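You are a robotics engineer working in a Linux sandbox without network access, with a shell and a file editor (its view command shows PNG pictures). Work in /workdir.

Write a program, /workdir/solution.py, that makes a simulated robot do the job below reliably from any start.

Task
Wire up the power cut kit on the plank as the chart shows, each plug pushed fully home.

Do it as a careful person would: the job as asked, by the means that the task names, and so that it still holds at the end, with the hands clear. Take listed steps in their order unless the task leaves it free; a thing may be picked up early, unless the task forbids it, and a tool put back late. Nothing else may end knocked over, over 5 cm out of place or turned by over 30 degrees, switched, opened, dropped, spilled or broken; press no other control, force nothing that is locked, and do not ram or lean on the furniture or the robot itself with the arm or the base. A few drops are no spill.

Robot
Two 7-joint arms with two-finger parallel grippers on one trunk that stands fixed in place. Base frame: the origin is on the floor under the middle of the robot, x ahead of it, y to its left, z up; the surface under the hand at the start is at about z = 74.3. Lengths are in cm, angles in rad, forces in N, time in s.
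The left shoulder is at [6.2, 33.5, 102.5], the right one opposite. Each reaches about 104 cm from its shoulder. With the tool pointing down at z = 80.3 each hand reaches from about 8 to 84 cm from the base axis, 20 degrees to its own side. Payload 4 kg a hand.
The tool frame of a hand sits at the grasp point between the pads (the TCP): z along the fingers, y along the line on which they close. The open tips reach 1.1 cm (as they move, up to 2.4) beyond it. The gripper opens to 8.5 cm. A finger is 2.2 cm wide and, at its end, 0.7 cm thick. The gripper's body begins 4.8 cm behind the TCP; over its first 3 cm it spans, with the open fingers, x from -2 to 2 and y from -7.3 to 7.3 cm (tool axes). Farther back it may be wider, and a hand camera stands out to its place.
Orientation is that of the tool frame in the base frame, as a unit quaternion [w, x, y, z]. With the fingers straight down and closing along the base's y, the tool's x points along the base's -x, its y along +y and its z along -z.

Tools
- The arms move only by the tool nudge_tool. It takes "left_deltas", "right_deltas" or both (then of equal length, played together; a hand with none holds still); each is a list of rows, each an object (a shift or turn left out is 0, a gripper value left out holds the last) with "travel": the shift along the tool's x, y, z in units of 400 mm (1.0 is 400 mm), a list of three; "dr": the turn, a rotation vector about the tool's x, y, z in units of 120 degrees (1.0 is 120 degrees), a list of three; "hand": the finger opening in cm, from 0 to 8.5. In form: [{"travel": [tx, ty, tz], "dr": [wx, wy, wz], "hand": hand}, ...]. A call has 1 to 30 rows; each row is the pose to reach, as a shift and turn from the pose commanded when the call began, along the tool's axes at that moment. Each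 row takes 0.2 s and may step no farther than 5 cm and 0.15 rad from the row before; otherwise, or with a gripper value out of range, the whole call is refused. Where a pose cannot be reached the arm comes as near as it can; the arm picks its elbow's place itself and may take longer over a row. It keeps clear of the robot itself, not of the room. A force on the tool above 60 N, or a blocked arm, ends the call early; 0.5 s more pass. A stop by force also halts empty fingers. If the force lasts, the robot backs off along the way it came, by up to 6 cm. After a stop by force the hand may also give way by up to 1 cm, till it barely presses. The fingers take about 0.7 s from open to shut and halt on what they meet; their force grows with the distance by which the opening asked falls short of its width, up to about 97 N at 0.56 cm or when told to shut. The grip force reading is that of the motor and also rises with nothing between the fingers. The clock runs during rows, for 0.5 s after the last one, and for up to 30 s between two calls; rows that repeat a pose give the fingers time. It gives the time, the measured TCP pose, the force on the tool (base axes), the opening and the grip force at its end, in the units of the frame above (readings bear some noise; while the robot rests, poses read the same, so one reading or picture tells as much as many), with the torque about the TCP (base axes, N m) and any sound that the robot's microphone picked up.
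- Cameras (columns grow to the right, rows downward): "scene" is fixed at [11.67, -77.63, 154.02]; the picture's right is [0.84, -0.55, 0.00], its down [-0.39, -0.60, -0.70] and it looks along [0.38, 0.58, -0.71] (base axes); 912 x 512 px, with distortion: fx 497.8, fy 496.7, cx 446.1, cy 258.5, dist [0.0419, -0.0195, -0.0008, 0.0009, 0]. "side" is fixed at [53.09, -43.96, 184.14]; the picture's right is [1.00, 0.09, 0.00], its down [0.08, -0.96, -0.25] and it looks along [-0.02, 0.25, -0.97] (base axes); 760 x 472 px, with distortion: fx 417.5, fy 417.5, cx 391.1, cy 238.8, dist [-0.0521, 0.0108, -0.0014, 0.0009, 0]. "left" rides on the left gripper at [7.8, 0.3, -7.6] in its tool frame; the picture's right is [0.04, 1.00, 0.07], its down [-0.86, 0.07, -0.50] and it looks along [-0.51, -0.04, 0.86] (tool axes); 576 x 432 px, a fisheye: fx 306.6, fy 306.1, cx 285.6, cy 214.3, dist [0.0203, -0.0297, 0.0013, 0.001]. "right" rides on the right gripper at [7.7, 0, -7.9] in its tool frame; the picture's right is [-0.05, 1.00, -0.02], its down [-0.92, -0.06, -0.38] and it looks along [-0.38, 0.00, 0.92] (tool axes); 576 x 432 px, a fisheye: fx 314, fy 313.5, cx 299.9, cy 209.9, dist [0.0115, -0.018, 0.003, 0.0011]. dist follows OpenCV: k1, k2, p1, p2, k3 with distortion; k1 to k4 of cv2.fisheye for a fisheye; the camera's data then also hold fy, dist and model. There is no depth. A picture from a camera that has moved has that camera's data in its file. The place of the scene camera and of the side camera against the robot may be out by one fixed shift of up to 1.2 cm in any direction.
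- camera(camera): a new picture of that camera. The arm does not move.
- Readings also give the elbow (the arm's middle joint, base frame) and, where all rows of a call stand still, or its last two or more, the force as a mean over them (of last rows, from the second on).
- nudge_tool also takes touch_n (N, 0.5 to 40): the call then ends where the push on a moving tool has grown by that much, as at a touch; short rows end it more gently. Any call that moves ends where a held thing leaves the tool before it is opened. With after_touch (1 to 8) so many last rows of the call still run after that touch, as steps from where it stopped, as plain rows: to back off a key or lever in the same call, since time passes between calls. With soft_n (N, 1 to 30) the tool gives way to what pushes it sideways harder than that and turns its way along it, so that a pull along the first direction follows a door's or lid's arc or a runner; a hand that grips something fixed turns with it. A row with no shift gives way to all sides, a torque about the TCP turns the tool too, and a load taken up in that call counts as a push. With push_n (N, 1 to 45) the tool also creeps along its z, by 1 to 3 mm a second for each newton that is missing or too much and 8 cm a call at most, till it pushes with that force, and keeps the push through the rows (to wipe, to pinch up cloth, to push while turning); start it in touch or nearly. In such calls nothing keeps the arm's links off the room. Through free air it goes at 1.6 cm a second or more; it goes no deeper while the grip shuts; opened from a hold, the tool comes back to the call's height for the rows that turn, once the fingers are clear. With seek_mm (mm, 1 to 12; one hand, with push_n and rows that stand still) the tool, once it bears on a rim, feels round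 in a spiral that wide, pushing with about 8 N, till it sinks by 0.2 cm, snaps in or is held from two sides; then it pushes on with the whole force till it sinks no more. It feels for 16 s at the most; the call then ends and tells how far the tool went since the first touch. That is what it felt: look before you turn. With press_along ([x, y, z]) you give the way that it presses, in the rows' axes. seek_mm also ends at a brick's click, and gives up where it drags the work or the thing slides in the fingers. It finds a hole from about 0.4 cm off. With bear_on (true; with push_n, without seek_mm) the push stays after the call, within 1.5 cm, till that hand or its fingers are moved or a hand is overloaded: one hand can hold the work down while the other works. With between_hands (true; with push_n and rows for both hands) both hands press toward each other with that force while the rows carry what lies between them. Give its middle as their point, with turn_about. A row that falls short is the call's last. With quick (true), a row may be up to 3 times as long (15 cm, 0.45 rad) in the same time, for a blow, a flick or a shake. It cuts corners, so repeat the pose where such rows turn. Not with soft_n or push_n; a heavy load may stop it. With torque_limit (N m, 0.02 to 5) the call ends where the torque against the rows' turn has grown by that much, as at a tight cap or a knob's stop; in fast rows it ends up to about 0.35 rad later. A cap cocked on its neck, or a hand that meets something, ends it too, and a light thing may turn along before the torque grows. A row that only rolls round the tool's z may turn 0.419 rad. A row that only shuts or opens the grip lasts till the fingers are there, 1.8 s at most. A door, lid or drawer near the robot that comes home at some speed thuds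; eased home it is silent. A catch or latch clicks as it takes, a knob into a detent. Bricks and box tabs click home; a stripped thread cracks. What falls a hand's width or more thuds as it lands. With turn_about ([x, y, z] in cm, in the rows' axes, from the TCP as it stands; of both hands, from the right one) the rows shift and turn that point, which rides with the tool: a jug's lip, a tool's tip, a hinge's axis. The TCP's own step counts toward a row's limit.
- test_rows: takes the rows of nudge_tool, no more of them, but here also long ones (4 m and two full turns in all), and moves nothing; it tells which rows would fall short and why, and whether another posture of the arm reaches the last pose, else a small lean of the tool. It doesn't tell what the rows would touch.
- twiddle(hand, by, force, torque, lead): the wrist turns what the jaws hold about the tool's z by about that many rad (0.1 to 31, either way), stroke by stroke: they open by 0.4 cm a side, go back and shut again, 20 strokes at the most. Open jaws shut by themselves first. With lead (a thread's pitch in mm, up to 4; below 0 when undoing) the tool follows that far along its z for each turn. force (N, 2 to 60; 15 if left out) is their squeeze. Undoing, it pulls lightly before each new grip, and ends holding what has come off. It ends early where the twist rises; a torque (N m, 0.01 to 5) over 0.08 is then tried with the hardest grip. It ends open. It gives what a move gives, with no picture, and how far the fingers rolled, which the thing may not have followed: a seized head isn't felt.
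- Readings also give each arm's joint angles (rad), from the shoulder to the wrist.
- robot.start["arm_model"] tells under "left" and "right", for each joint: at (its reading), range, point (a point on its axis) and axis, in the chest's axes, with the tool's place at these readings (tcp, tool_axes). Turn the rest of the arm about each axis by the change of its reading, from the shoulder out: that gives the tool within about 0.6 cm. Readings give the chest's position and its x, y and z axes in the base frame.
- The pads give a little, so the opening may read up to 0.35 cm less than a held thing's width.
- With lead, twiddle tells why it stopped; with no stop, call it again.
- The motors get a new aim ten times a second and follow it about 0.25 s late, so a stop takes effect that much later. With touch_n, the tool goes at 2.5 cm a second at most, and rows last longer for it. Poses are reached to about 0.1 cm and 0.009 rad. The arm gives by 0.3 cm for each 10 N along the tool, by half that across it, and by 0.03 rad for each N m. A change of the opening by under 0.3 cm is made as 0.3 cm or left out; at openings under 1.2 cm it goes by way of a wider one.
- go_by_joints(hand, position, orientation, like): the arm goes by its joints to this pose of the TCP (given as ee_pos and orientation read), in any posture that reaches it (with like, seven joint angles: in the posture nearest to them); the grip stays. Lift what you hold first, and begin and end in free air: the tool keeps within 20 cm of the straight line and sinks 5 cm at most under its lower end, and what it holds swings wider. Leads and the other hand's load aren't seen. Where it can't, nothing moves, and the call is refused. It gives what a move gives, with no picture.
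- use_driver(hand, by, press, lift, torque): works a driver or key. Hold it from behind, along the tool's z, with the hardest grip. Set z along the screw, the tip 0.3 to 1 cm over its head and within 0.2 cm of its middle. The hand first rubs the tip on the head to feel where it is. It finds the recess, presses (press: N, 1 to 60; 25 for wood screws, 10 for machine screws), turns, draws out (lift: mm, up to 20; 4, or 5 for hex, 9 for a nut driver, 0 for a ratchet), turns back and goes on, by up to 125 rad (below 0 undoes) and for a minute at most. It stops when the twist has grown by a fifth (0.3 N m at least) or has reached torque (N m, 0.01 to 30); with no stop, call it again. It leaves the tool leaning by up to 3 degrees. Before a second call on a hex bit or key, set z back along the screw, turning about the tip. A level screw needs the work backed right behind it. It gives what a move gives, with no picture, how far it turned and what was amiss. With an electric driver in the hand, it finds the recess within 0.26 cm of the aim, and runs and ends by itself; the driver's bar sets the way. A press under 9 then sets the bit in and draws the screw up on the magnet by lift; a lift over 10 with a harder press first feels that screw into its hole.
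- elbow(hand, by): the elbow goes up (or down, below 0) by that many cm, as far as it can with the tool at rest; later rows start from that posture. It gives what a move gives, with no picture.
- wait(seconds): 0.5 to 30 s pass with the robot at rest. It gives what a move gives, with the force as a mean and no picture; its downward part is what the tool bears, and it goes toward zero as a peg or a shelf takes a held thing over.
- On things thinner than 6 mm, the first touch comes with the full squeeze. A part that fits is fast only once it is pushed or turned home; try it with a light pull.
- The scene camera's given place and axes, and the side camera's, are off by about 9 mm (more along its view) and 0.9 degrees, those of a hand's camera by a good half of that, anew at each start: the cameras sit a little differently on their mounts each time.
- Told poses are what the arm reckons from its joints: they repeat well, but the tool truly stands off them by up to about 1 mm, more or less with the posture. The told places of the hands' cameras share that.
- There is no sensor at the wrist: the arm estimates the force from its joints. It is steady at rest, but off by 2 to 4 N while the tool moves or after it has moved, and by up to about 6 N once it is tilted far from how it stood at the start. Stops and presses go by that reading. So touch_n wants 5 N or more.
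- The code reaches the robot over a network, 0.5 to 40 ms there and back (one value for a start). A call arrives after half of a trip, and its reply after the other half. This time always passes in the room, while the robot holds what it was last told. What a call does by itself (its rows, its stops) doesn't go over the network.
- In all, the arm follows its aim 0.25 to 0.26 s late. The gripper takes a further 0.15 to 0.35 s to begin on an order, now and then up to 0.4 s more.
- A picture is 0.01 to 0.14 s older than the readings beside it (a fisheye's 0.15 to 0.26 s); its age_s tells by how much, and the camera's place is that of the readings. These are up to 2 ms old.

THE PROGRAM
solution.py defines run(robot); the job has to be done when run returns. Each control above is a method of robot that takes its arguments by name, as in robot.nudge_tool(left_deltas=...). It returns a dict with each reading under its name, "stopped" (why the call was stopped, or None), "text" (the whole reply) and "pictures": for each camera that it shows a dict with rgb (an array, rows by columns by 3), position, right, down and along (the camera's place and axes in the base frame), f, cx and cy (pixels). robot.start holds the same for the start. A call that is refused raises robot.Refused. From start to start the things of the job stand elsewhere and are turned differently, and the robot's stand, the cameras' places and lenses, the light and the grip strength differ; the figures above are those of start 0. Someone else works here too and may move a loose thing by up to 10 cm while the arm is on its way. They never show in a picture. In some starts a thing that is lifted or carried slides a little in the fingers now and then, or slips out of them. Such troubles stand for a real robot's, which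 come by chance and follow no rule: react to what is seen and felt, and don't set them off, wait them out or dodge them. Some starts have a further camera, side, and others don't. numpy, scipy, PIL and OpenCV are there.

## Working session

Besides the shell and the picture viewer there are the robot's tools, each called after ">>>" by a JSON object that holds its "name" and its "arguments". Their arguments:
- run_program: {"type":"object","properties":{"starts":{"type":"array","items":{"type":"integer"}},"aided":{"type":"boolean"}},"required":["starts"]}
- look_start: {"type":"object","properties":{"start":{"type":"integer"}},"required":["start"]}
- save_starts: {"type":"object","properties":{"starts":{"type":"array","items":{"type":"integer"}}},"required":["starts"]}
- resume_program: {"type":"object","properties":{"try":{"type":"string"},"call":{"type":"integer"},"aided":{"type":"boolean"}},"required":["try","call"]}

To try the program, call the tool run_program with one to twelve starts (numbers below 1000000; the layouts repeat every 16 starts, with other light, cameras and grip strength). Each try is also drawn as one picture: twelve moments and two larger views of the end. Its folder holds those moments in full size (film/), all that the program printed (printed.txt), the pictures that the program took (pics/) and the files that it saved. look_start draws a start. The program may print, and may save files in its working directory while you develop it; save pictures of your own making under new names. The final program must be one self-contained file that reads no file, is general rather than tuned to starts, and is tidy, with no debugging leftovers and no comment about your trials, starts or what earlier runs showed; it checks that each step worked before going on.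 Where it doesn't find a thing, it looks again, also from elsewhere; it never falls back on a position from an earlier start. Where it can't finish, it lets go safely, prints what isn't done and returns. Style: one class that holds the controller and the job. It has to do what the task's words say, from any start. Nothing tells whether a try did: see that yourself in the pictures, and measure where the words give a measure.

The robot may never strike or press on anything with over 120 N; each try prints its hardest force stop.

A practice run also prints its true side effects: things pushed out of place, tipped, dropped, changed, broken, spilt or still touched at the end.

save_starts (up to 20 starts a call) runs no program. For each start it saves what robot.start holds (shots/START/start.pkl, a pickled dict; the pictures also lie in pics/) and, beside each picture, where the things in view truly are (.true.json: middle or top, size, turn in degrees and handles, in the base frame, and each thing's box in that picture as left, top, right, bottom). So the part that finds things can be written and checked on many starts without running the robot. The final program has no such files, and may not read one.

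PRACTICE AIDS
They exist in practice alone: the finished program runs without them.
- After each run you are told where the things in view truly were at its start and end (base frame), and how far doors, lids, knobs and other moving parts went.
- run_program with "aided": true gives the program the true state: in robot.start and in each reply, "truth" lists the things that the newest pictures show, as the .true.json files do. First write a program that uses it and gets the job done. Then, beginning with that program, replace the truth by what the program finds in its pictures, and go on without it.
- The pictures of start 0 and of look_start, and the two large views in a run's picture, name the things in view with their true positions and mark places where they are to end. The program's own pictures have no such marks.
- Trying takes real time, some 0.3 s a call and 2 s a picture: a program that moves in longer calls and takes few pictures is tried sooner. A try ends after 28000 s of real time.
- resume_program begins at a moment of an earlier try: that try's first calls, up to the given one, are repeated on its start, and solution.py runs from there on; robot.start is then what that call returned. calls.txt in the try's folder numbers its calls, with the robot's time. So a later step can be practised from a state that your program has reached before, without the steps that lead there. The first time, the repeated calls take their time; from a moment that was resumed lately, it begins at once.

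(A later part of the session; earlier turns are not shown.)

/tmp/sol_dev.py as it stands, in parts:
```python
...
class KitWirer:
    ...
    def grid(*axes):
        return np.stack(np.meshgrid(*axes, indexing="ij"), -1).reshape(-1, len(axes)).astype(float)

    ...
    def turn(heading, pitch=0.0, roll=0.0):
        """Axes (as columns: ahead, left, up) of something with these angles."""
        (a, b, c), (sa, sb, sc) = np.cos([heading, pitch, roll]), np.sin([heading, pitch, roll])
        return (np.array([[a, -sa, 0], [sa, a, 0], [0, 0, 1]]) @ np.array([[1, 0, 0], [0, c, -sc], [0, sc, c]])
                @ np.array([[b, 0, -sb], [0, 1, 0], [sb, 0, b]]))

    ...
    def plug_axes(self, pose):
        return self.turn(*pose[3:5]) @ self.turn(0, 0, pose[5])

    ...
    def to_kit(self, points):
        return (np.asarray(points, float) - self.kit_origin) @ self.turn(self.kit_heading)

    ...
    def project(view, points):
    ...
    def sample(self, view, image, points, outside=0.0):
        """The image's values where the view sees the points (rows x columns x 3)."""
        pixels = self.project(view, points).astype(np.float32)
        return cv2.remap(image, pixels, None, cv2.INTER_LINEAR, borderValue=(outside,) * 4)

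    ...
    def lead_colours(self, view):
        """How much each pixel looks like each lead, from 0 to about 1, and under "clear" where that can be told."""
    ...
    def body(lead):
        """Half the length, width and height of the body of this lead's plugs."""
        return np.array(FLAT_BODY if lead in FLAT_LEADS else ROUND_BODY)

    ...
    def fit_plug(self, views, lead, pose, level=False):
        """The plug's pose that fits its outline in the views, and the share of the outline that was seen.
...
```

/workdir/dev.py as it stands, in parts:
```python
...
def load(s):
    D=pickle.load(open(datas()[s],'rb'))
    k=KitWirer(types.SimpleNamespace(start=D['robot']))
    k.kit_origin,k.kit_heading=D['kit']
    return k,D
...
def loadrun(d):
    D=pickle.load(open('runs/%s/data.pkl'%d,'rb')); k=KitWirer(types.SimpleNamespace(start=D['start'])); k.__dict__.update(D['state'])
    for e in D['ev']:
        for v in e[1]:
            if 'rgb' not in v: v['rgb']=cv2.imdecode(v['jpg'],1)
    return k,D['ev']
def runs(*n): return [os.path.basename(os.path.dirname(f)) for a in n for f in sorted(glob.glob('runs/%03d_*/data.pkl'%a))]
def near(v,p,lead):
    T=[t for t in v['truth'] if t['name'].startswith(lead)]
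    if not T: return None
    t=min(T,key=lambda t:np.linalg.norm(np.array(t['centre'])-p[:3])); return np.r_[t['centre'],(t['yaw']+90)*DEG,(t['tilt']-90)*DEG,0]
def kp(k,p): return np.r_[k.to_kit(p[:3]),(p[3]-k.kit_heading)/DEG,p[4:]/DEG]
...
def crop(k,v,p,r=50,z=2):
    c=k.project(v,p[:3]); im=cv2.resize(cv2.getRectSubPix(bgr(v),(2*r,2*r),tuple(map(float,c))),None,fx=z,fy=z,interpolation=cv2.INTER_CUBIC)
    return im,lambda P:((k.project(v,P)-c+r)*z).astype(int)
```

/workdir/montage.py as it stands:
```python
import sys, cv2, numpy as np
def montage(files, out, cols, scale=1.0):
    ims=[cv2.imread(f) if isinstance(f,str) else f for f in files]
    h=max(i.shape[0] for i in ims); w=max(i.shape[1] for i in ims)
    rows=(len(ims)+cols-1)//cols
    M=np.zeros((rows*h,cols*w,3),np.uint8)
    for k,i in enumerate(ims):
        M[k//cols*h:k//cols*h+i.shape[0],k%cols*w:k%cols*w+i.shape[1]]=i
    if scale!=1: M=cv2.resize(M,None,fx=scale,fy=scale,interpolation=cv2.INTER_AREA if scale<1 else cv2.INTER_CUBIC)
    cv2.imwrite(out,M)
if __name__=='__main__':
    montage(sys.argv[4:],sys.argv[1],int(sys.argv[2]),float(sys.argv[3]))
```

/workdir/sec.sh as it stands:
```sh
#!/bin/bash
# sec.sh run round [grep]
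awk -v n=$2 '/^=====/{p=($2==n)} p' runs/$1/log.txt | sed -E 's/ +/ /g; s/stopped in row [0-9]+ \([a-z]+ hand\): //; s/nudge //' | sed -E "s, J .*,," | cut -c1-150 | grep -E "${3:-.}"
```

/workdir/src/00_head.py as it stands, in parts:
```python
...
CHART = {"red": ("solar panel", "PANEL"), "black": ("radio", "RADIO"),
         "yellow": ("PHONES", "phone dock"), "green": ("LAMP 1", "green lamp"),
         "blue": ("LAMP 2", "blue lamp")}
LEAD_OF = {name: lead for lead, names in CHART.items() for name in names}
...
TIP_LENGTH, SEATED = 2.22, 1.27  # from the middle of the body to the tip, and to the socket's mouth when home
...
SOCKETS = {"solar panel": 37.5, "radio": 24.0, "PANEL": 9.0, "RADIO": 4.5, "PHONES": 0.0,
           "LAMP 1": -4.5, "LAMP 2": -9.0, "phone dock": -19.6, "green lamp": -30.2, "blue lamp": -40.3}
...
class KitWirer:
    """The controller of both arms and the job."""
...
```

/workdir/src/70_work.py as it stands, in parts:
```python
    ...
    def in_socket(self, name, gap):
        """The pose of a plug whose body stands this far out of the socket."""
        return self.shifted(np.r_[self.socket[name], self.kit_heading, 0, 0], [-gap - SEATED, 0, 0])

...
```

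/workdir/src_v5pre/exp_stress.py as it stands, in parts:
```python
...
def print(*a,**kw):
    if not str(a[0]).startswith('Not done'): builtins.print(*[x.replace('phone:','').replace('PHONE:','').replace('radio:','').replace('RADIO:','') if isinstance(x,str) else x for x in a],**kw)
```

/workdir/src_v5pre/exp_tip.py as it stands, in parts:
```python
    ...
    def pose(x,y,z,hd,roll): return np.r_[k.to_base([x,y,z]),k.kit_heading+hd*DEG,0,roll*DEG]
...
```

```bash
cd /workdir && cat t_fin.py; ls runs/052_start123; grep "=====" runs/052_start123/log.txt | tail -5; ./sec.sh 052_start123 13 | grep -vE " 8\.[45][0-9]? [0-9.]+ *(refused.*)?$" | head -70
```

```text
import sys,json
from dev import *
d,ref=sys.argv[1:3]; names=sys.argv[3].split(',')
k,ev=loadrun(ref); k.mount_error={h:np.zeros(6) for h in HANDS}
pics=sorted([p for p in glob.glob('runs/%s/pics/*.png'%d) if '/000_' not in p],key=lambda f:int(f.split('/')[-1].split('_')[0]))
V=[]
for p in pics:
    j=json.load(open(p[:-3]+'json')); h=p.split('_')[-1][:-4]; v=k.view_of(h,j); v['file']=p; v['at']=k.to_kit(v['place']); V.append(v)
def rgb(v): v['rgb']=cv2.imread(v['file'])[...,::-1].copy(); return v
ims=[]
for n in names:
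    y=k.to_kit(k.socket[n])[1]
    S=[(i,v) for i,v in enumerate(V) if abs(v['at'][0]+2)<.7 and abs(v['at'][2]-23)<.7 and abs(abs(v['at'][1]-y)-5)<.35 and np.linalg.norm(k.project(v,k.socket[n])[0]-v['cx'])<40]
    print(n,[i for i,v in S])
    for i,v in S[-6:]:
        im,_=crop(k,rgb(v),k.shifted(np.r_[k.socket[n],0,0,0],[-1.5,0,0]),50,2.4); cv2.putText(im,'%s %d'%(n,i),(3,15),0,.5,(0,255,255),1); ims.append(im)
montage(ims,'v/a.png',6)
ims=[]
S=[(i,v) for i,v in enumerate(V) if np.linalg.norm(v['at']-[-12,float(sys.argv[4]),36])<1.5]
print(len(S),len(V))
for i,v in S[::max(len(S)//20,1)][:24]:
    x=np.arange(6,-32,-.2); u=np.arange(float(sys.argv[4])+25,float(sys.argv[4])-25,-.2)
    im=k.sample(v,bgr(rgb(v)),k.to_base(np.stack(np.broadcast_arrays(x[:,None],u[None],.5),-1))); cv2.putText(im,str(i),(3,185),0,.5,(0,255,255),1); ims.append(im)
montage(ims,'v/b.png',6)
calls.txt
data.pkl
film
film.png
log.txt
pics
printed.txt
solution.py
===== 12 PANEL 1.28 [-12.3  23.9   0.6 -60.    0.    0. ]
===== 13 radio 1.25 [-11.7   13.4    0.49 -67.5    0.     0.  ]
===== 14 RADIO 1.25 [-16.35  11.6    0.49 -67.5    0.     0.  ]
===== 15 radio 1.06 [-3.9  14.15  0.49  7.5   0.    0.  ]
===== 16 radio 1.2 [-10.65  23.     0.49  60.     0.     0.  ]
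===== 13 radio 1.25 [-11.7 13.4 0.49 -67.5 0. 0. ]
FIT 3 [-11.81 13.31 0.37 -68.03 -0. 0. ] true None
 l [-12.22 14.46 6.71 -67.89 30.02 0.06] [-0.1 -1. 0. ] 2.62 1292.5
FIT 4 [-11.8 13.31 0.35 -68.55 -0. -0. ] true None
 l [-12.29 14.57 4.18 -68.48 30. 0.05] [-0.7 0. -0.1] 2.7 1295.6
 l [-12.26 14.57 2.66 -68.31 29.93 0.1 ] [ 0.7 -0.2 -1.2] 2.7 1297.2
 l [-12.15 14.45 2.85 -68.48 30.51 -0.01] [ 1. 0.6 -1.1] 1.71 1298.3 the force on the tool passed its limit at 60 N (the readings
TAKE 0.13 1.71
 l [-4.76 23.87 7. 0.17 33.16 0.11] [-2. -1.1 -0.5] 1.75 1309.0
 elbow l [-4.79 23.9 7.01 0.24 33.17 -0.04] [-1.6 -1.4 -0.3] 1.75 1310.9
 l [-3.76 23.86 6.82 0.17 33.16 0.11] [-2.5 -1. -0.6] 1.75 1313.5
 l [-3.67 23.94 7. -0.26 31.76 -0.21] [-19.9 4. 1.6] 1.75 1317.2 18
ROCK 18 [-0.19 0. 0.04]
 l [-3.71 24.1 7.01 -0.08 32.97 -0.31] [-2.4 -2.2 -1.6] 1.75 1318.0
 l [-4.2 24.1 6.83 -0.04 33.07 -0.2 ] [-2.1 -2.3 -1.3] 1.75 1319.1
 l [-3.78 23.95 6.86 -0.03 32.93 0.27] [-1.6 -1. -1.3] 1.75 1322.7
 l [-3.36 23.81 7.42 1.42 31.3 4.05] [-6.7 -0.6 -1.5] 1.63 1339.8 10
 l [-3.38 23.83 7.41 1.25 31.56 3.88] [-2.7 -2.8 -3.4] 1.63 1340.5
 l [-3.44 24.06 7.42 0.23 33.15 0.33] [-2.7 -2.2 -3.7] 1.63 1341.2
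 l [-3.34 24.08 7.62 -0.22 31.98 0.38] [-16.9 1.9 -1.6] 1.63 1344.9 18
ROCK 18 [0.14 0.17 0.67]
 l [-3.39 24.1 7.55 -0.31 33.05 0.12] [-5.3 -0.5 -4.2] 1.63 1345.7
 l [-3.42 24.12 7.53 -0.37 33.43 -0.08] [-2.5 -3. -0.8] 1.63 1346.4
 l [-3.14 24.19 7.8 -0.52 31.13 0.53] [-29.9 1.4 5.2] 1.63 1350.1 27
ROCK 27 [0.3 0.26 0.8 ]
 l [-3.25 24.21 7.72 -0.28 33.19 0.24] [-3.8 -2.7 -3.6] 1.63 1350.9
 l [-3.62 24.23 7.66 0.16 33.52 0.13] [-0.6 -1.1 -1.8] 1.63 1352.8
 l [-4.01 24.46 7.6 0.16 33.52 0.13] [-0.4 -0.5 -1.1] 1.63 1354.7
 l [-4.58 24.48 7.55 0.16 33.52 0.13] [ 1. -0.7 -1.6] 1.63 1355.8
 elbow l [-4.57 24.48 7.52 0.16 33.41 0.12] [-0.3 -2.6 -0.4] 1.63 1358.6
 l [-3.73 23.95 7.39 0.1 33.06 -0.12] [-0.5 -0.9 -1.9] 1.63 1361.1
 l [-2.9 23.83 8.13 -0.43 26.94 1.18] [-1. -0.9 -1.2] 1.6 1376.8 10 it sank and bears again, or is held from two sides; the comm
 l [-3.26 23.89 7.8 -0.02 33.04 0.28] [-2. 0. -1.5] 1.6 1377.6
 l [-3.16 23.9 7.91 -0.03 31.74 0.2 ] [-19.2 3.7 2.3] 1.6 1381.4 18
ROCK 18 [ 0.31 -0.01 0.95]
 l [-3.24 23.94 7.85 -0.19 33.07 -0.27] [-1.6 -3.1 -2.5] 1.6 1382.1
 l [-2.15 23.99 9.21 -0.23 32.12 -0.08] [-31. 1.3 10.7] 1.6 1385.8 27
ROCK 27 [1.34 0.05 2.27]
 l [-2.45 24.15 8.95 0.16 32.94 0.09] [-0.4 -0.7 -0.1] 1.6 1386.7
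 l [-2.08 24. 9.17 -0.17 30.55 0.04] [-35.9 3.8 -0.7] 1.6 1390.4 36
ROCK 36 [1.34 0.07 2.14]
 l [-2.17 24.1 9.11 -0.23 32.7 -0.04] [-2.1 -2.1 -0.5] 1.6 1391.2
 l [-2.09 23.96 9.17 -0.34 29.98 -0.18] [-42.5 1.1 -0.5] 1.6 1394.9 44
ROCK 44 [1.31 0.01 2.1 ]
 l [-2.17 23.98 9.06 -0.04 32.71 -0.22] [-7.2 -3.4 -2.5] 1.6 1395.6
 l [-2.18 24.08 9.09 0.24 33.17 -0.04] [-1.1 -2.7 -0.7] 1.6 1396.3
 l [-2.68 24.04 8.89 0.24 33.06 -0.04] [-1.1 -2.3 -1.3] 1.6 1397.4
 l [-3.23 24. 8.78 0.24 33.06 -0.04] [-0.2 -1.9 -0.3] 1.6 1398.5
 l [-3.72 24.07 8.7 0.24 33.06 -0.04] [-0.5 -1.6 -0.3] 1.6 1399.7
 l [-4.14 24.13 8.63 0.24 33.06 -0.04] [-0.2 -1.3 -1.1] 1.6 1400.8
 l [-11.05 23.94 4.99 0.14 29.95 0.28] [-1.4 -1.2 2.1] 1.6 1408.1 the force on the tool changed by as much as was asked; the c
 l [-11.01 23.95 4.99 0.28 30.06 0.37] [-1.9 -1.4 1.1] 1.6 1409.4 the force on the tool changed by as much as was asked; the c
 l [-12.28 14.66 4.95 -68.89 30.28 -0.22] [-0.1 -0.1 -1.1] 1.6 1414.4 the force on the tool changed by as much as was asked; the
 l [-12.26 14.59 4.96 -68.89 30.28 -0.22] [-0.3 -1. -2.6] 2.58 1415.5
 l [-13.01 16.54 9.37 -68.76 30.32 -0.08] [-0.9 -0.7 -1.5] 2.58 1418.0
 l [-13.03 16.44 15.96 -68.76 30.32 -0.08] [ 0.6 -0.3 -2.2] 3.0 1421.2
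SEAT radio None None
```

```bash
cd /workdir && grep -n "passed its limit" runs/052_start131/log.txt | cut -c1-20; awk '/passed its limit/{n=NR} {a[NR]=$0} END{for(i=n-12;i<n+14;i++) print a[i]}' runs/052_start131/log.txt | sed -E 's/ +/ /g' | cut -c1-170; for s in 54 135 142 143 123 124 125 131; do echo -n "$s: "; grep SEAT runs/052_start$s/log.txt | awk '{n=$2; if(NF==5) n=$2$3; a[n]=a[n]" "$(NF-1)} END{for(k in a) printf "%s%s; ",substr(k,1,5),a[k]; print ""}'; done
```

```text
642:   nudge l [-3.2
 nudge l [-3.31 24.01 6.57 -0.14 32.58 0.14] [ 0.6 -1.8 -0.2] 1.64 1703.0 J [ 0.8 1. 0.9 1.7 -1.6 0.6 1.1]
 nudge l [-3.27 24.02 6.65 0.04 31.64 -0.1 ] [-20.1 1.2 1.9] 1.64 1706.7 18 J [ 0.8 0.9 0.9 1.7 -1.5 0.6 1.1]
ROCK 18 [ 0.38 0.01 -0.01]
 nudge l [-3.31 24.03 6.6 -0.04 32.47 0.1 ] [ 0.8 -3.3 -4. ] 1.64 1708.2 J [ 0.8 0.9 0.9 1.7 -1.6 0.5 1.1]
 nudge l [-3.21 24.01 6.75 -0.15 30.58 0. ] [-24.6 -0.3 -3.5] 1.64 1711.9 27 J [ 0.7 0.9 0.8 1.7 -1.4 0.5 1. ]
ROCK 27 [ 0.4 -0.01 0.02]
 nudge l [-3.31 24.01 6.63 0.1 32.46 0.18] [-3.9 -1.5 -3.9] 1.64 1712.7 J [ 0.7 0.9 0.8 1.7 -1.5 0.5 1.1]
 nudge l [-3.34 24. 6.59 -0.03 33.05 0.14] [ 0.5 -0.7 0.1] 1.64 1713.5 J [ 0.7 0.9 0.8 1.7 -1.5 0.4 1.2]
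 nudge l [-3.19 23.98 6.8 0.13 29.96 0.12] [-34.9 5.6 4.1] 1.64 1717.3 36 J [ 0.7 0.9 0.7 1.7 -1.2 0.4 0.9]
ROCK 36 [ 0.4 -0.01 0.03]
 nudge l [-3.28 23.99 6.68 0.08 32.22 0.05] [-3.4 -1.5 -2.4] 1.64 1718.0 J [ 0.6 0.8 0.6 1.7 -1.4 0.3 1.1]
 nudge l [-3.3 24. 6.65 0.04 32.59 -0.03] [-1.1 -1.4 -3.1] 1.64 1718.8 J [ 0.6 0.8 0.6 1.7 -1.4 0.3 1.1]
 nudge l [-3.29 24.08 6.66 -0.77 33.14 -0.71] [-1.9 -2.1 -0.1] 1.64 1721.8 44 stopped in row 13 (left hand): the force on the tool passed its limit at 60 N (the reading J
ROCK 44 [ 0.41 -0. 0.09]
 nudge l [-3.28 24.05 6.41 -0.63 33.25 -0.63] [ 0.6 -3. -1. ] 2.69 1723.7 J [ 0.5 0.8 0.4 1.7 -1.3 0.2 1.1]
 nudge l [-5.43 24.17 10.68 -0.74 33.24 -0.59] [ 1.2 -1.7 -0.1] 2.69 1726.2 J [ 0.6 0.7 0.5 1.8 -1.2 0.3 1. ]
 nudge l [-5.42 24.09 16. -0.77 33.25 -0.7 ] [ 1.1 -2.3 -1.4] 2.96 1728.8 J [ 0.7 0.6 0.7 1.8 -1. 0.4 0.8]
 nudge l [ -7.74 26.52 14.03 -0.19 11.96 -15.17] [ 0.3 -2.3 0.3] 8.53 1730.4 J [ 0.4 0.8 0.7 1.4 -0.9 1.1 0.6]
 nudge l [-7.76 21.36 14.04 -0.02 11.98 15.05] [ 1.3 -1.7 0.3] 8.53 1733.2 J [ 0.9 0.9 1. 1.3 -0.5 1. 0.2]
SEAT radio 0.24 None
 nudge l [ -7.79 11.35 14.12 0.07 12.13 -14.83] [ 0.9 -0.8 -0.2] 8.53 1736.3 J [ 0.7 0.8 0.7 1.4 -0.9 1. 0.4]
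 nudge l [-7.79 6.21 14.06 0.13 12.11 15.29] [ 0.6 -2.2 -0.7] 8.53 1739.2 J [ 1. 1. 1. 1.1 -0.5 1.2 -0.1]
SEAT PANEL 0.09 None
 nudge l [-40.37 47.86 34.01 7.7 0. -0.11] [ 0. -2. -1.4] 8.53 1744.2 J [ 0.8 0.1 1.4 1.7 -0.1 1.4 0.6]
 go_by l [-40.37 47.87 34.04 7.58 -0.23 -0. ] [ 0.6 -2. -1.6] 8.53 1748.4 J [-0.4 0.1 0.1 1.7 -0. 1.4 0.5]
 nudge r [ -8.37 7.44 13.63 0.02 11.85 -15.54] [-2.8 0.2 -2. ] 8.53 1751.8 J [ 0.7 1.1 -0.1 0.6 0.4 1.5 -0.9]
54: bluel 0.16 0.03; PHONE 0.19 0.15; PANEL 0.1 0.11; radio 0.3 0.22; LAMP1 0.16 0.18; LAMP2 0.2 0.08; phone 0.16 0.15; solar 0.12 0.07; RADIO 0.21 0.19; green 0.06 0.26 0.28; 
135: bluel 0.08 0.08; PHONE 0.16 0.13; PANEL 0.06 0.12; radio -0.04 0.2 0.21; LAMP1 0.22 0.17; LAMP2 0.16 0.18; phone 0.13 0.12; solar 0.11 0.06; RADIO 0.17 0.23; green 0.19 0.31; 
142: bluel 0.15 0.15 0.21; PHONE 0.14 0.16; PANEL 0.06 0.07; radio 0.16 0.16; LAMP1 0.1 0.07 0.19; LAMP2 0.08 0.22 0.3; phone 0.24 0.19; solar 0.07 0.07; RADIO 0.27 0.25; green 0.2 0.17 0.18; 
143: PHONE 0.15 0.17; bluel 0.19 0.26; PANEL 0.15 0.09; radio 0.28 0.26; LAMP1 0.15 0.18; LAMP2 0.21 0.15; phone 0.18 0.19; solar 0.22 0.18; RADIO 0.18 0.19; green 0.17 0.13; 
123: PHONE 0.09 0.06; bluel 0.1 0.11; PANEL 0.08 0.14; radio None 0.17 0.13; LAMP1 -0.17 0.07 0.05; LAMP2 0.08 0.08; phone 0.07 0.06; solar -0.14 -0.05; RADIO 0.08 0.1; green 0.14 0.12; 
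124: PHONE 0.09 0.07; bluel 0.04 0.03; PANEL 0.05 0.03; radio 0.14 0.15; LAMP1 0.07 0.06; LAMP2 0.06 0.06; phone 0.08 0.06; solar 0.02 0.0; RADIO 0.02 -0.07; green 0.1 0.08; 
125: PHONE 0.05 0.06; bluel 0.06 -0.01; PANEL 0.02 0.05; radio 0.1 0.12; LAMP1 0.04 0.19 0.14; LAMP2 0.14 0.12; phone 0.04 0.05; solar 0.04 0.03; RADIO 0.08 -0.01; green 0.12 0.68 0.08; 
131: PHONE 0.15 0.21; bluel 0.2 0.13; PANEL 0.1 0.09; radio 0.23 0.6 0.24; LAMP1 0.23 0.13; LAMP2 0.16 0.15; phone 0.17 0.19; solar 0.08 0.11; RADIO 0.33 0.26 0.22; green 0.14 0.16; 
```

```bash
cd /workdir && cat > t32.py <<'EOF'
from dev import *
ims=[]
for run,name in (('052_start125','green lamp'),('052_start131','radio')):
    k,ev=loadrun(run)
    for e in ev:
        if e[0]=='seat' and e[2]==name:
            V=e[1]; lead=LEAD_OF[name]
            fits=[k.fit_plug(V,lead,k.in_socket(name,g),level=True) for g in (0,.3,.6)]
            print(run,[(kp(k,f[0])[:4].round(2).tolist(),round(float(f[1]),2)) for f in fits],k.to_kit(k.socket[name]))
            b=max(fits,key=lambda f:f[1])[0]
            for v in V:
                im,px=crop(k,v,k.in_socket(name,0),45,3)
                C=b[:3]+(k.grid(*[[-1,1]]*3)*k.body(lead))@k.plug_axes(b).T
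                im=(255*(im/255.)**.7).astype(np.uint8)
                for c in px(C): cv2.circle(im,tuple(map(int,c)),1,(255,0,255),-1)
                ims.append(im)
montage(ims,'v/a.png',6)
EOF
python3 t32.py
```

```text
052_start125 [([-1.12, -29.5, 4.55, 24.67], 0.15), ([-1.55, -29.84, 4.55, 13.65], 0.19), ([-1.48, -29.89, 4.55, 2.06], 0.39)] [ -0.06 -30.     4.55]
052_start125 [([-1.33, -30.02, 4.55, -6.94], 0.55), ([-1.44, -30.02, 4.55, -5.92], 0.64), ([-2.7, -30.35, 4.55, 13.91], 0.07)] [ -0.06 -30.     4.55]
052_start125 [([-1.41, -29.95, 4.55, 0.25], 0.78), ([-1.39, -29.95, 4.55, 0.24], 0.81), ([-1.46, -29.93, 4.55, 5.97], 0.33)] [ -0.06 -30.     4.55]
052_start131 [([-1.56, 24.05, 4.67, -0.8], 0.64), ([-1.37, 23.91, 4.67, -0.24], 0.56), ([-1.95, 24.07, 4.67, 2.6], 0.39)] [-0.07 24.01  4.67]
052_start131 [([-1.6, 23.84, 4.67, -1.32], 0.13), ([-1.49, 24.06, 4.67, -0.28], 0.21), ([-1.95, 23.99, 4.67, 4.05], 0.31)] [-0.07 24.01  4.67]
052_start131 [([-1.57, 24.02, 4.67, 0.56], 0.6), ([-0.87, 24.05, 4.67, -2.34], 0.03), ([-1.95, 24.02, 4.67, 0.44], 0.35)] [-0.07 24.01  4.67]
```

View /workdir/v/a.png

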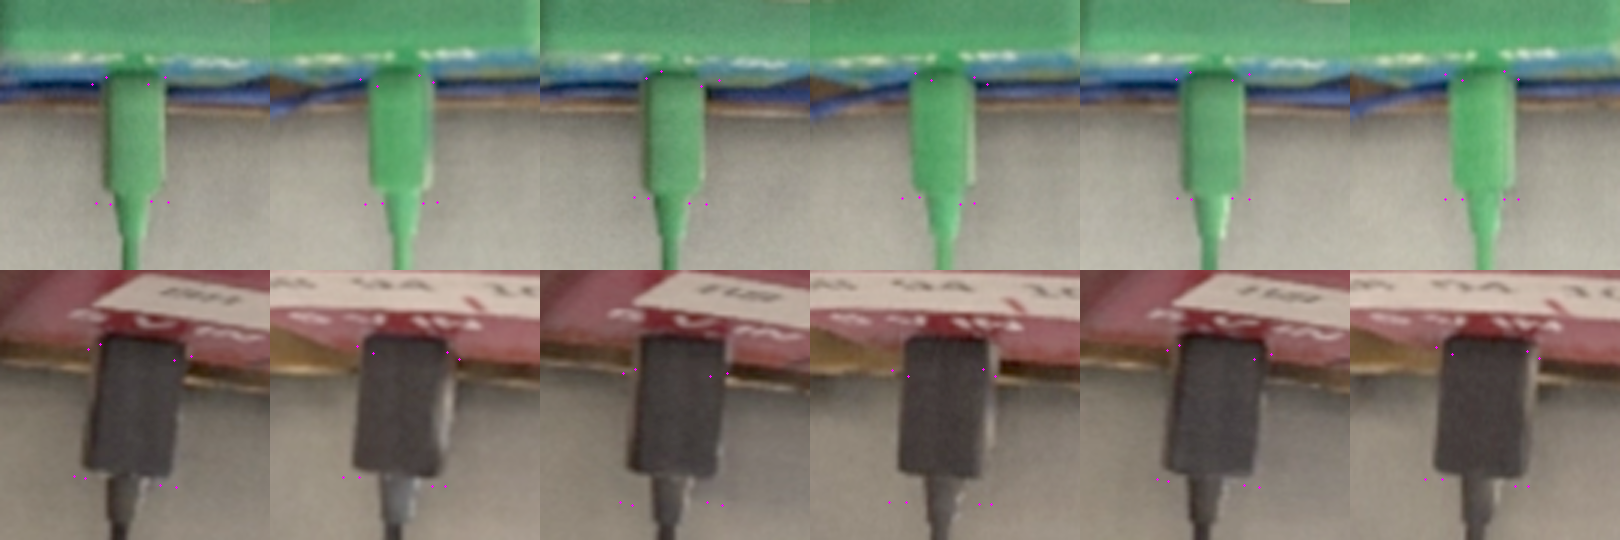

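```bash
cd /workdir && cat > t33.py <<'EOF'
from dev import *
import dev
ims=[]
k,ev=loadrun('052_start125'); name='green lamp'
e=[e for e in ev if e[0]=='seat' and e[2]==name][0]; V=e[1]; lead='green'
ls=dev.least_squares
def spy(f,x,**kw):
    r=ls(f,x,**kw); print(kp(k,r.x[:6]),r.x[6:],r.nfev,round(r.cost,1),'rms0',np.abs(f(x)[:-72]).mean().round(2),'rms',np.abs(r.fun[:-72]).mean().round(2),len(r.fun)-72); return r
dev.least_squares=spy
be=k.body_edges
def be2(v,lead,pose,reach):
    r=be(v,lead,pose,reach); im,px=crop(k,v,k.in_socket(name,0),45,3)
    c=k.project(v,k.in_socket(name,0)[:3])
    col=cv2.resize(cv2.getRectSubPix((k.lead_colours(v)[lead]*200+k.lead_colours(v)['clear']*50).astype(np.uint8),(90,90),tuple(map(float,c))),None,fx=3,fy=3); im=np.dstack([col]*3)
    for p in px(pose[:3]+r[0]@k.plug_axes(pose).T): cv2.circle(im,tuple(map(int,p)),1,(255,0,255),-1)
    for p in (r[2]-c+45)*3: cv2.circle(im,tuple(map(int,p)),1,(0,0,255),-1)
    ims.append(im); return r
k.body_edges=be2
k.fit_plug(V,lead,k.in_socket(name,0),level=True)
montage(ims[::2]+ims[1::2],'v/a.png',5)
EOF
python3 t33.py
```

```text
[ -1.57 -29.62   4.55  27.39  -0.    -0.02] [ 0.94 -0.04] 6 44.9 rms0 2.94 rms 1.85 25
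[ -1.12 -29.5    4.55  24.67  -0.01  -0.  ] [ 0.89 -0.38] 6 39.6 rms0 1.99 rms 1.73 27
[ -1.12 -29.5    4.55  24.67  -0.01  -0.  ] [ 0.89 -0.38] 6 14.6 rms0 2.01 rms 2.01 10
[ -1.12 -29.5    4.55  24.67  -0.01  -0.  ] [ 0.89 -0.38] 6 10.1 rms0 1.91 rms 1.91 10
[ -1.12 -29.5    4.55  24.67  -0.01  -0.  ] [ 0.89 -0.38] 6 10.1 rms0 1.91 rms 1.91 10
```

View /workdir/v/a.png

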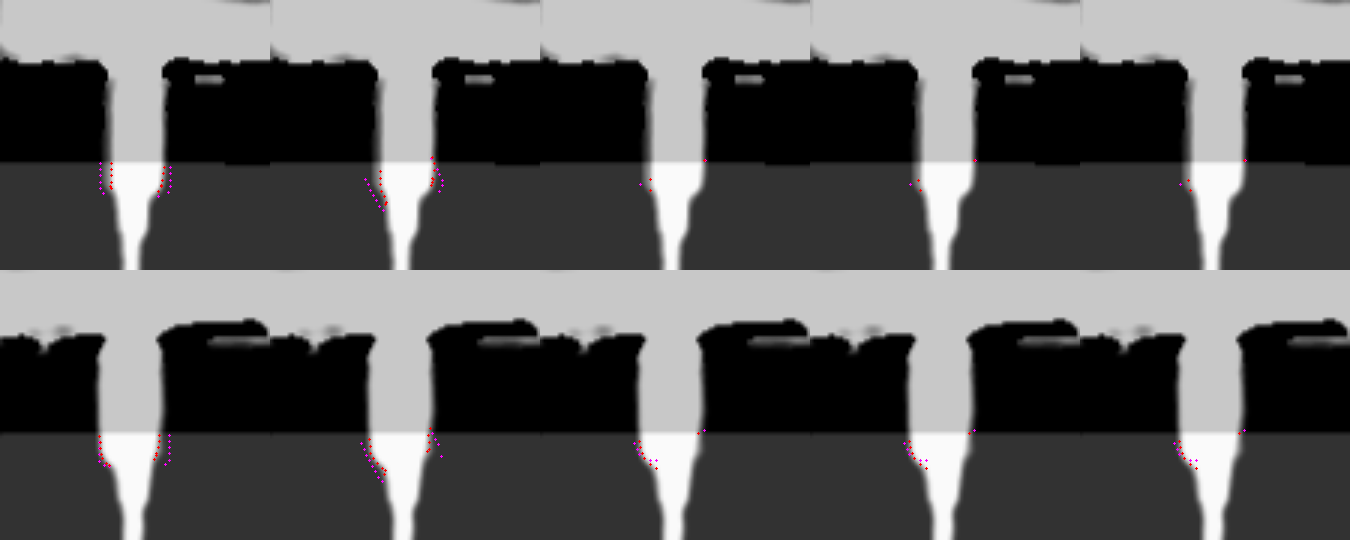

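```bash
cd /workdir && cat > t34.py <<'EOF'
from dev import *
import re
from multiprocessing import Pool
def job(run):
    D=pickle.load(open('runs/%s/data.pkl'%run,'rb')); k=KitWirer(types.SimpleNamespace(start=D['start'])); k.__dict__.update(D['state']); R=[]
    if not k.socket: return R
    for e in D['ev']:
        if e[0]!='seat' or e[3] is None: continue
        V,name,g=e[1:]; lead=LEAD_OF[name]
        for v in V: v['rgb']=cv2.imdecode(v['jpg'],1)
        P=k.grid(-np.arange(-.5,4.5,.02),np.linspace(-1.2,1.2,49),[0]).reshape(-1,49,3)@k.turn(k.kit_heading).T+k.socket[name]
        C=np.array([k.sample(v,k.lead_colours(v)[lead],P) for v in V]); I=np.array([k.sample(v,v['rgb'],P) for v in V])
        t=near(V[-1],k.socket[name],lead)
        R.append((run,name,g,None if t is None else (t[:3]-k.socket[name])@k.turn(k.kit_heading),C,I))
        for v in V: v.pop('leads',None); v.pop('rgb',None)
    return R
cv2.setNumThreads(1)
R=sum(Pool(4).map(job,runs(*range(24,53))),[]); pickle.dump(R,open('/tmp/seats.pkl','wb')); print(len(R),sum(r[3] is not None for r in R))
EOF
nproc; time python3 t34.py
```

```text
2
1056 19
real	1m50.353s
user	3m25.553s
sys	0m4.009s
```

```bash
cd /workdir && cat > t35.py <<'EOF'
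from dev import *
import collections
R=pickle.load(open('/tmp/seats.pkl','rb')); X=np.arange(-.5,4.5,.02); Y=np.linspace(-1.2,1.2,49)
def est(r):
    lead=LEAD_OF[r[1]]; L,W,H=KitWirer.body(lead); C=r[4].min(0); m=X>=1.5
    C=C[m]; x=X[m]
    core=np.median(C[:25,np.abs(Y)<.3]); C=np.clip((C/core-.35)/.3,0,1)
    w=C[:,np.abs(Y)<W+.11].sum(1)*.05
    n=8; drop=np.convolve(w,np.r_[-np.ones(n),np.ones(n)]/n,'valid'); i=drop.argmax()
    return x[i+n]-.01-SEATED-L,drop[i]
E=np.array([est(r) for r in R]); G=np.array([r[2] for r in R])
for n in SOCKETS:
    m=np.array([r[1]==n for r in R]); print('%-12s'%n,m.sum(),'old',np.percentile(G[m],[0,5,50,95,100]),'new',np.percentile(E[m,0],[0,5,50,95,100]),'drop',np.percentile(E[m,1],[0,5,50]))
S=collections.defaultdict(list)
for r,e in zip(R,E): S[r[0],r[1]].append((r[2],e[0]))
d=np.array([np.subtract(v[-1],v[0]) for v in S.values() if len(v)>1]); print('change old',np.percentile(d[:,0],[0,1,5,50,95,99,100]),'new',np.percentile(d[:,1],[0,1,5,50,95,99,100]))
for r,e in zip(R,E):
    if r[3] is not None: print(r[0],r[1],round(r[2],2),e,r[3])
o=np.argsort(-E[:,0])[:36]; ims=[]
for i in o:
    im=cv2.resize(np.hstack(R[i][5])[...,::-1],(196,200)); im=(255*(im/255.)**.7).astype(np.uint8); y=int((E[i,0]+2.5+.5)*40); cv2.line(im,(0,y),(20,y),(0,0,255),1); cv2.line(im,(0,20),(196,20),(255,255,0),1)
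    cv2.putText(im,'%s %.2f %.2f'%(R[i][0].replace('_start',' '),E[i,0],G[i]),(0,195),0,.45,(0,255,255),1); ims.append(im)
montage(ims,'v/a.png',9)
EOF
python3 t35.py
```

```text
solar panel  102 old [-0.25 -0.1   0.09  0.22  0.25] new [-0.19 -0.13  0.01  0.15  0.19] drop [0.21 0.24 0.31]
radio        104 old [-0.13 -0.05  0.17  0.31  0.6 ] new [-0.16 -0.08  0.04  0.16  0.24] drop [0.65 0.7  0.89]
PANEL        102 old [-0.15 -0.02  0.1   0.2   0.24] new [-0.15 -0.09  0.    0.13  0.13] drop [0.21 0.23 0.3 ]
RADIO        106 old [-0.15 -0.04  0.17  0.29  0.66] new [-0.18 -0.08  0.04  0.14  0.2 ] drop [0.64 0.73 0.91]
PHONES       109 old [-0.    0.03  0.15  0.23  0.3 ] new [-0.04 -0.01  0.12  0.23  0.26] drop [0.46 0.51 0.64]
LAMP 1       107 old [-0.24 -0.05  0.14  0.25  0.34] new [-0.15 -0.11  0.03  0.16  0.23] drop [0.17 0.21 0.28]
LAMP 2       108 old [-0.18 -0.07  0.13  0.25  0.46] new [-0.13 -0.09  0.03  0.15  0.19] drop [0.17 0.21 0.28]
phone dock   105 old [0.01 0.03 0.15 0.23 0.29] new [-0.08  0.    0.12  0.22  0.28] drop [0.48 0.5  0.62]
green lamp   107 old [-0.08  0.01  0.14  0.29  0.68] new [-0.19 -0.13  0.01  0.12  0.15] drop [0.14 0.21 0.27]
blue lamp    106 old [-0.04  0.01  0.13  0.24  0.33] new [-0.19 -0.09  0.03  0.19  1.81] drop [0.18 0.21 0.26]
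change old [-0.55 -0.24 -0.11  0.    0.14  0.23  0.31] new [-0.12 -0.08 -0.06  0.    0.08  0.14  1.84]
025_start1 PHONES 0.17 [0.2  0.61] [-1.36 -0.01 -0.07]
025_start12 PHONES 0.13 [0.1  0.71] [-1.23  0.   -0.15]
025_start25 PHONES 0.13 [0.08 0.73] [-1.27  0.   -0.19]
025_start4 PHONES 0.3 [0.24 0.53] [-1.42 -0.06 -0.01]
027_start35 LAMP 2 0.15 [0.01 0.31] [-1.17  0.05 -0.05]
027_start35 blue lamp 0.08 [-0.01  0.26] [-1.17  0.07 -0.04]
027_start38 LAMP 1 0.25 [0.15 0.41] [-1.24  0.02 -0.2 ]
027_start38 green lamp 0.08 [0.13 0.33] [-1.18  0.07 -0.22]
031_start214 solar panel 0.21 [0.15 0.31] [-1.31  0.14 -0.2 ]
031_start214 PANEL 0.04 [0.09 0.4 ] [-1.22  0.09 -0.13]
031_start214 RADIO 0.25 [0.02 1.15] [-1.28  0.04 -0.13]
031_start36 solar panel -0.07 [0.03 0.39] [-1.3   0.01 -0.28]
031_start36 PANEL -0.02 [-0.05  0.37] [-1.14  0.15 -0.19]
031_start36 RADIO 0.26 [0.12 1.03] [-1.35  0.06 -0.21]
036_start87 phone dock 0.15 [0.14 0.62] [-1.21  0.06 -0.13]
047_start2 radio 0.19 [0.08 0.89] [-1.27  0.03 -0.14]
047_start4 radio 0.26 [0.14 0.82] [-1.3  -0.06 -0.  ]
047_start6 phone dock 0.2 [0.24 0.6 ] [-1.26 -0.    0.04]
047_start7 phone dock 0.13 [0.12 0.65] [-1.25  0.05 -0.11]
```

View /workdir/v/a.png

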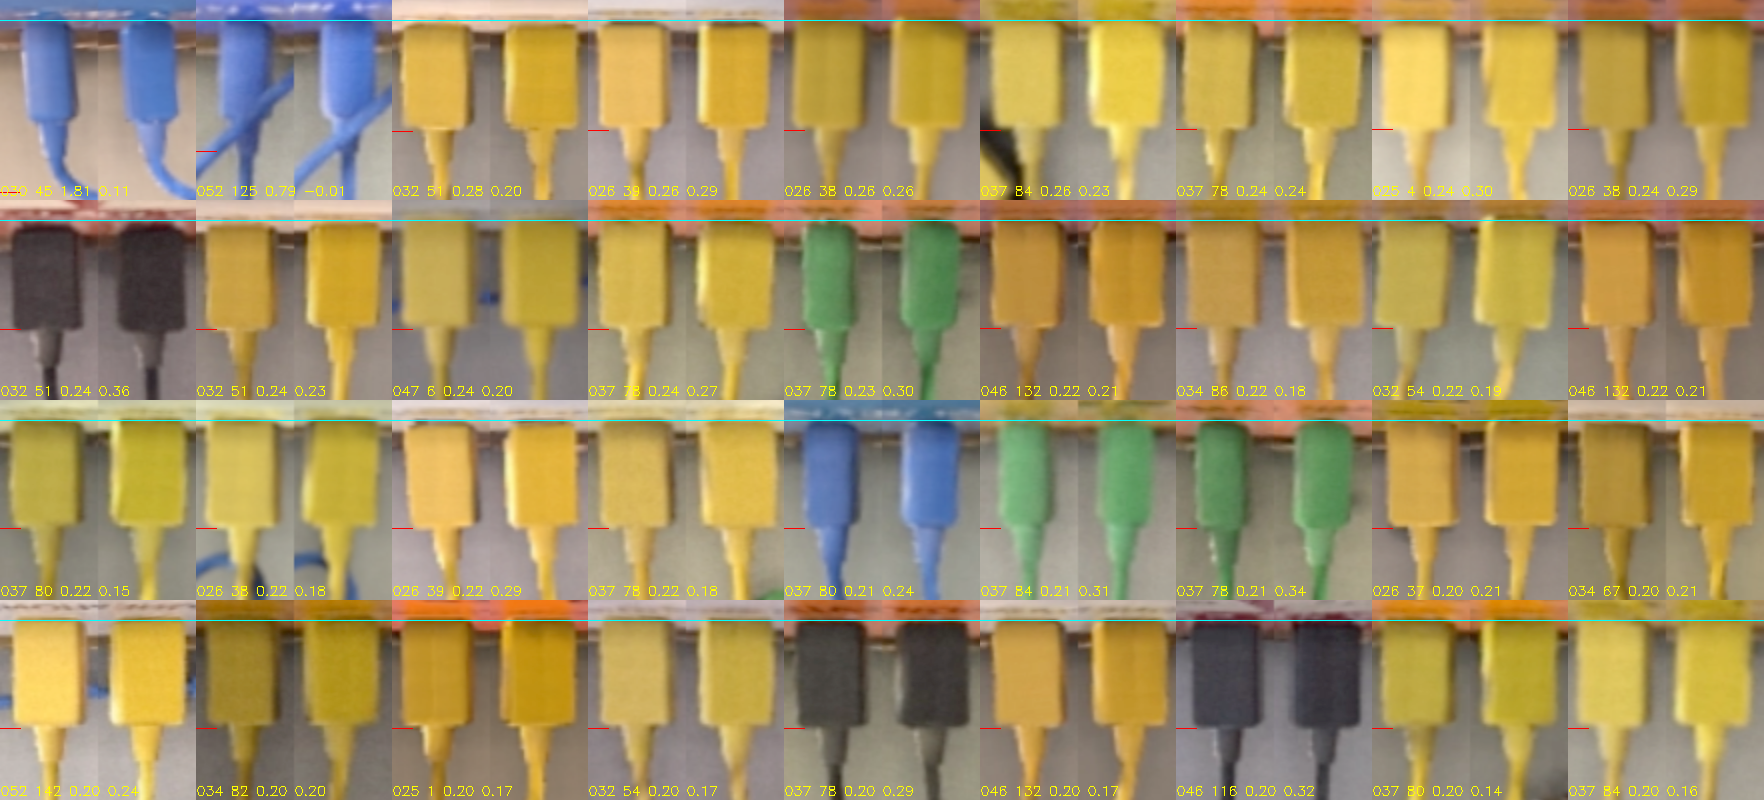

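```bash
cd /workdir && cat > t36.py <<'EOF'
from dev import *
import collections
R=pickle.load(open('/tmp/seats.pkl','rb')); X=np.arange(-.5,4.5,.02); Y=np.linspace(-1.2,1.2,49)
def est(r,f,lvl):
    lead=LEAD_OF[r[1]]; L,W,H=KitWirer.body(lead); C=r[4].min(0); m=X>=1.3
    C=cv2.resize(C[m][:,4:45],(101,m.sum())); x=X[m]
    core=np.median(C[:40,35:66]); w=(C>core*lvl).sum(1)*.02
    i=np.argmax((w<f*np.median(w[:40]))&(x>2.1))
    return x[i]-SEATED-L,np.percentile(C[:40,35:66],30)
G=np.array([r[2] for r in R])
for f,lvl in ((.7,.5),(.75,.5),(.8,.5),(.75,.6),(.8,.6),(.75,.7)):
    E=np.array([est(r,f,lvl) for r in R]); print(f,lvl)
    for n in CHART:
        m=np.array([LEAD_OF[r[1]]==n for r in R]); print('  %-7s'%n,np.percentile(E[m,0],[0,5,50,95,99,100]),E[m,1].min().round(2))
    S=collections.defaultdict(list)
    for r,e in zip(R,E): S[r[0],r[1]].append((r[2],e[0]))
    d=np.array([np.subtract(v[-1],v[0]) for v in S.values() if len(v)>1]); print('  change',np.percentile(d[:,1],[0,1,5,50,95,99,100]))
EOF
python3 t36.py
```

```text
0.7 0.5
  red     [-0.18 -0.06  0.04  0.16  0.2   0.22] 1.0
  black   [-0.21 -0.07  0.05  0.17  0.19  0.25] 0.45
  yellow  [-0.07 -0.01  0.11  0.23  0.25  0.27] 0.95
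  green   [-0.14 -0.08  0.06  0.16  0.24  0.28] 0.89
  blue    [-0.12 -0.06  0.08  0.18  0.24  0.28] 1.0
  change [-0.18 -0.08 -0.04  0.    0.06  0.1   0.2 ]
0.75 0.5
  red     [-0.2  -0.1   0.02  0.12  0.18  0.18] 1.0
  black   [-0.21 -0.09  0.05  0.15  0.19  0.25] 0.45
  yellow  [-0.09 -0.02  0.11  0.21  0.25  0.25] 0.95
  green   [-0.18 -0.1   0.02  0.13  0.21  0.26] 0.89
  blue    [-0.18 -0.08  0.06  0.16  0.2   0.24] 1.0
  change [-0.18 -0.06 -0.05  0.    0.06  0.1   0.18]
0.8 0.5
  red     [-0.22 -0.12 -0.02  0.08  0.14  0.16] 1.0
  black   [-0.21 -0.09  0.03  0.15  0.19  0.23] 0.45
  yellow  [-0.11 -0.04  0.09  0.19  0.21  0.23] 0.95
  green   [-0.2  -0.14  0.    0.1   0.16  0.22] 0.89
  blue    [-0.22 -0.12  0.02  0.12  0.16  0.2 ] 1.0
  change [-0.18 -0.08 -0.06  0.    0.06  0.1   0.18]
0.75 0.6
  red     [-0.2  -0.1   0.    0.12  0.16  0.18] 1.0
  black   [-0.23 -0.09  0.03  0.15  0.19  0.23] 0.45
  yellow  [-0.09 -0.03  0.09  0.2   0.23  0.25] 0.95
  green   [-0.18 -0.12  0.02  0.12  0.2   0.24] 0.89
  blue    [-0.2  -0.09  0.04  0.14  0.18  0.22] 1.0
  change [-0.18 -0.08 -0.04  0.    0.06  0.12  0.18]
0.8 0.6
  red     [-0.24 -0.14 -0.02  0.08  0.12  0.16] 1.0
  black   [-0.23 -0.1   0.03  0.15  0.19  0.21] 0.45
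  yellow  [-0.13 -0.05  0.07  0.17  0.21  0.23] 0.95
  green   [-0.22 -0.14 -0.02  0.1   0.16  0.22] 0.89
  blue    [-0.26 -0.12  0.    0.12  0.16  0.18] 1.0
  change [-0.2  -0.08 -0.06  0.    0.06  0.1   0.16]
0.75 0.7
  red     [-0.22 -0.12 -0.02  0.1   0.16  0.16] 1.0
  black   [-0.25 -0.11  0.01  0.15  0.17  0.21] 0.45
  yellow  [-0.11 -0.05  0.07  0.19  0.23  0.23] 0.95
  green   [-0.2  -0.13  0.    0.12  0.18  0.24] 0.89
  blue    [-0.22 -0.1   0.02  0.14  0.18  0.22] 1.0
  change [-0.18 -0.08 -0.06  0.    0.06  0.12  0.18]
```

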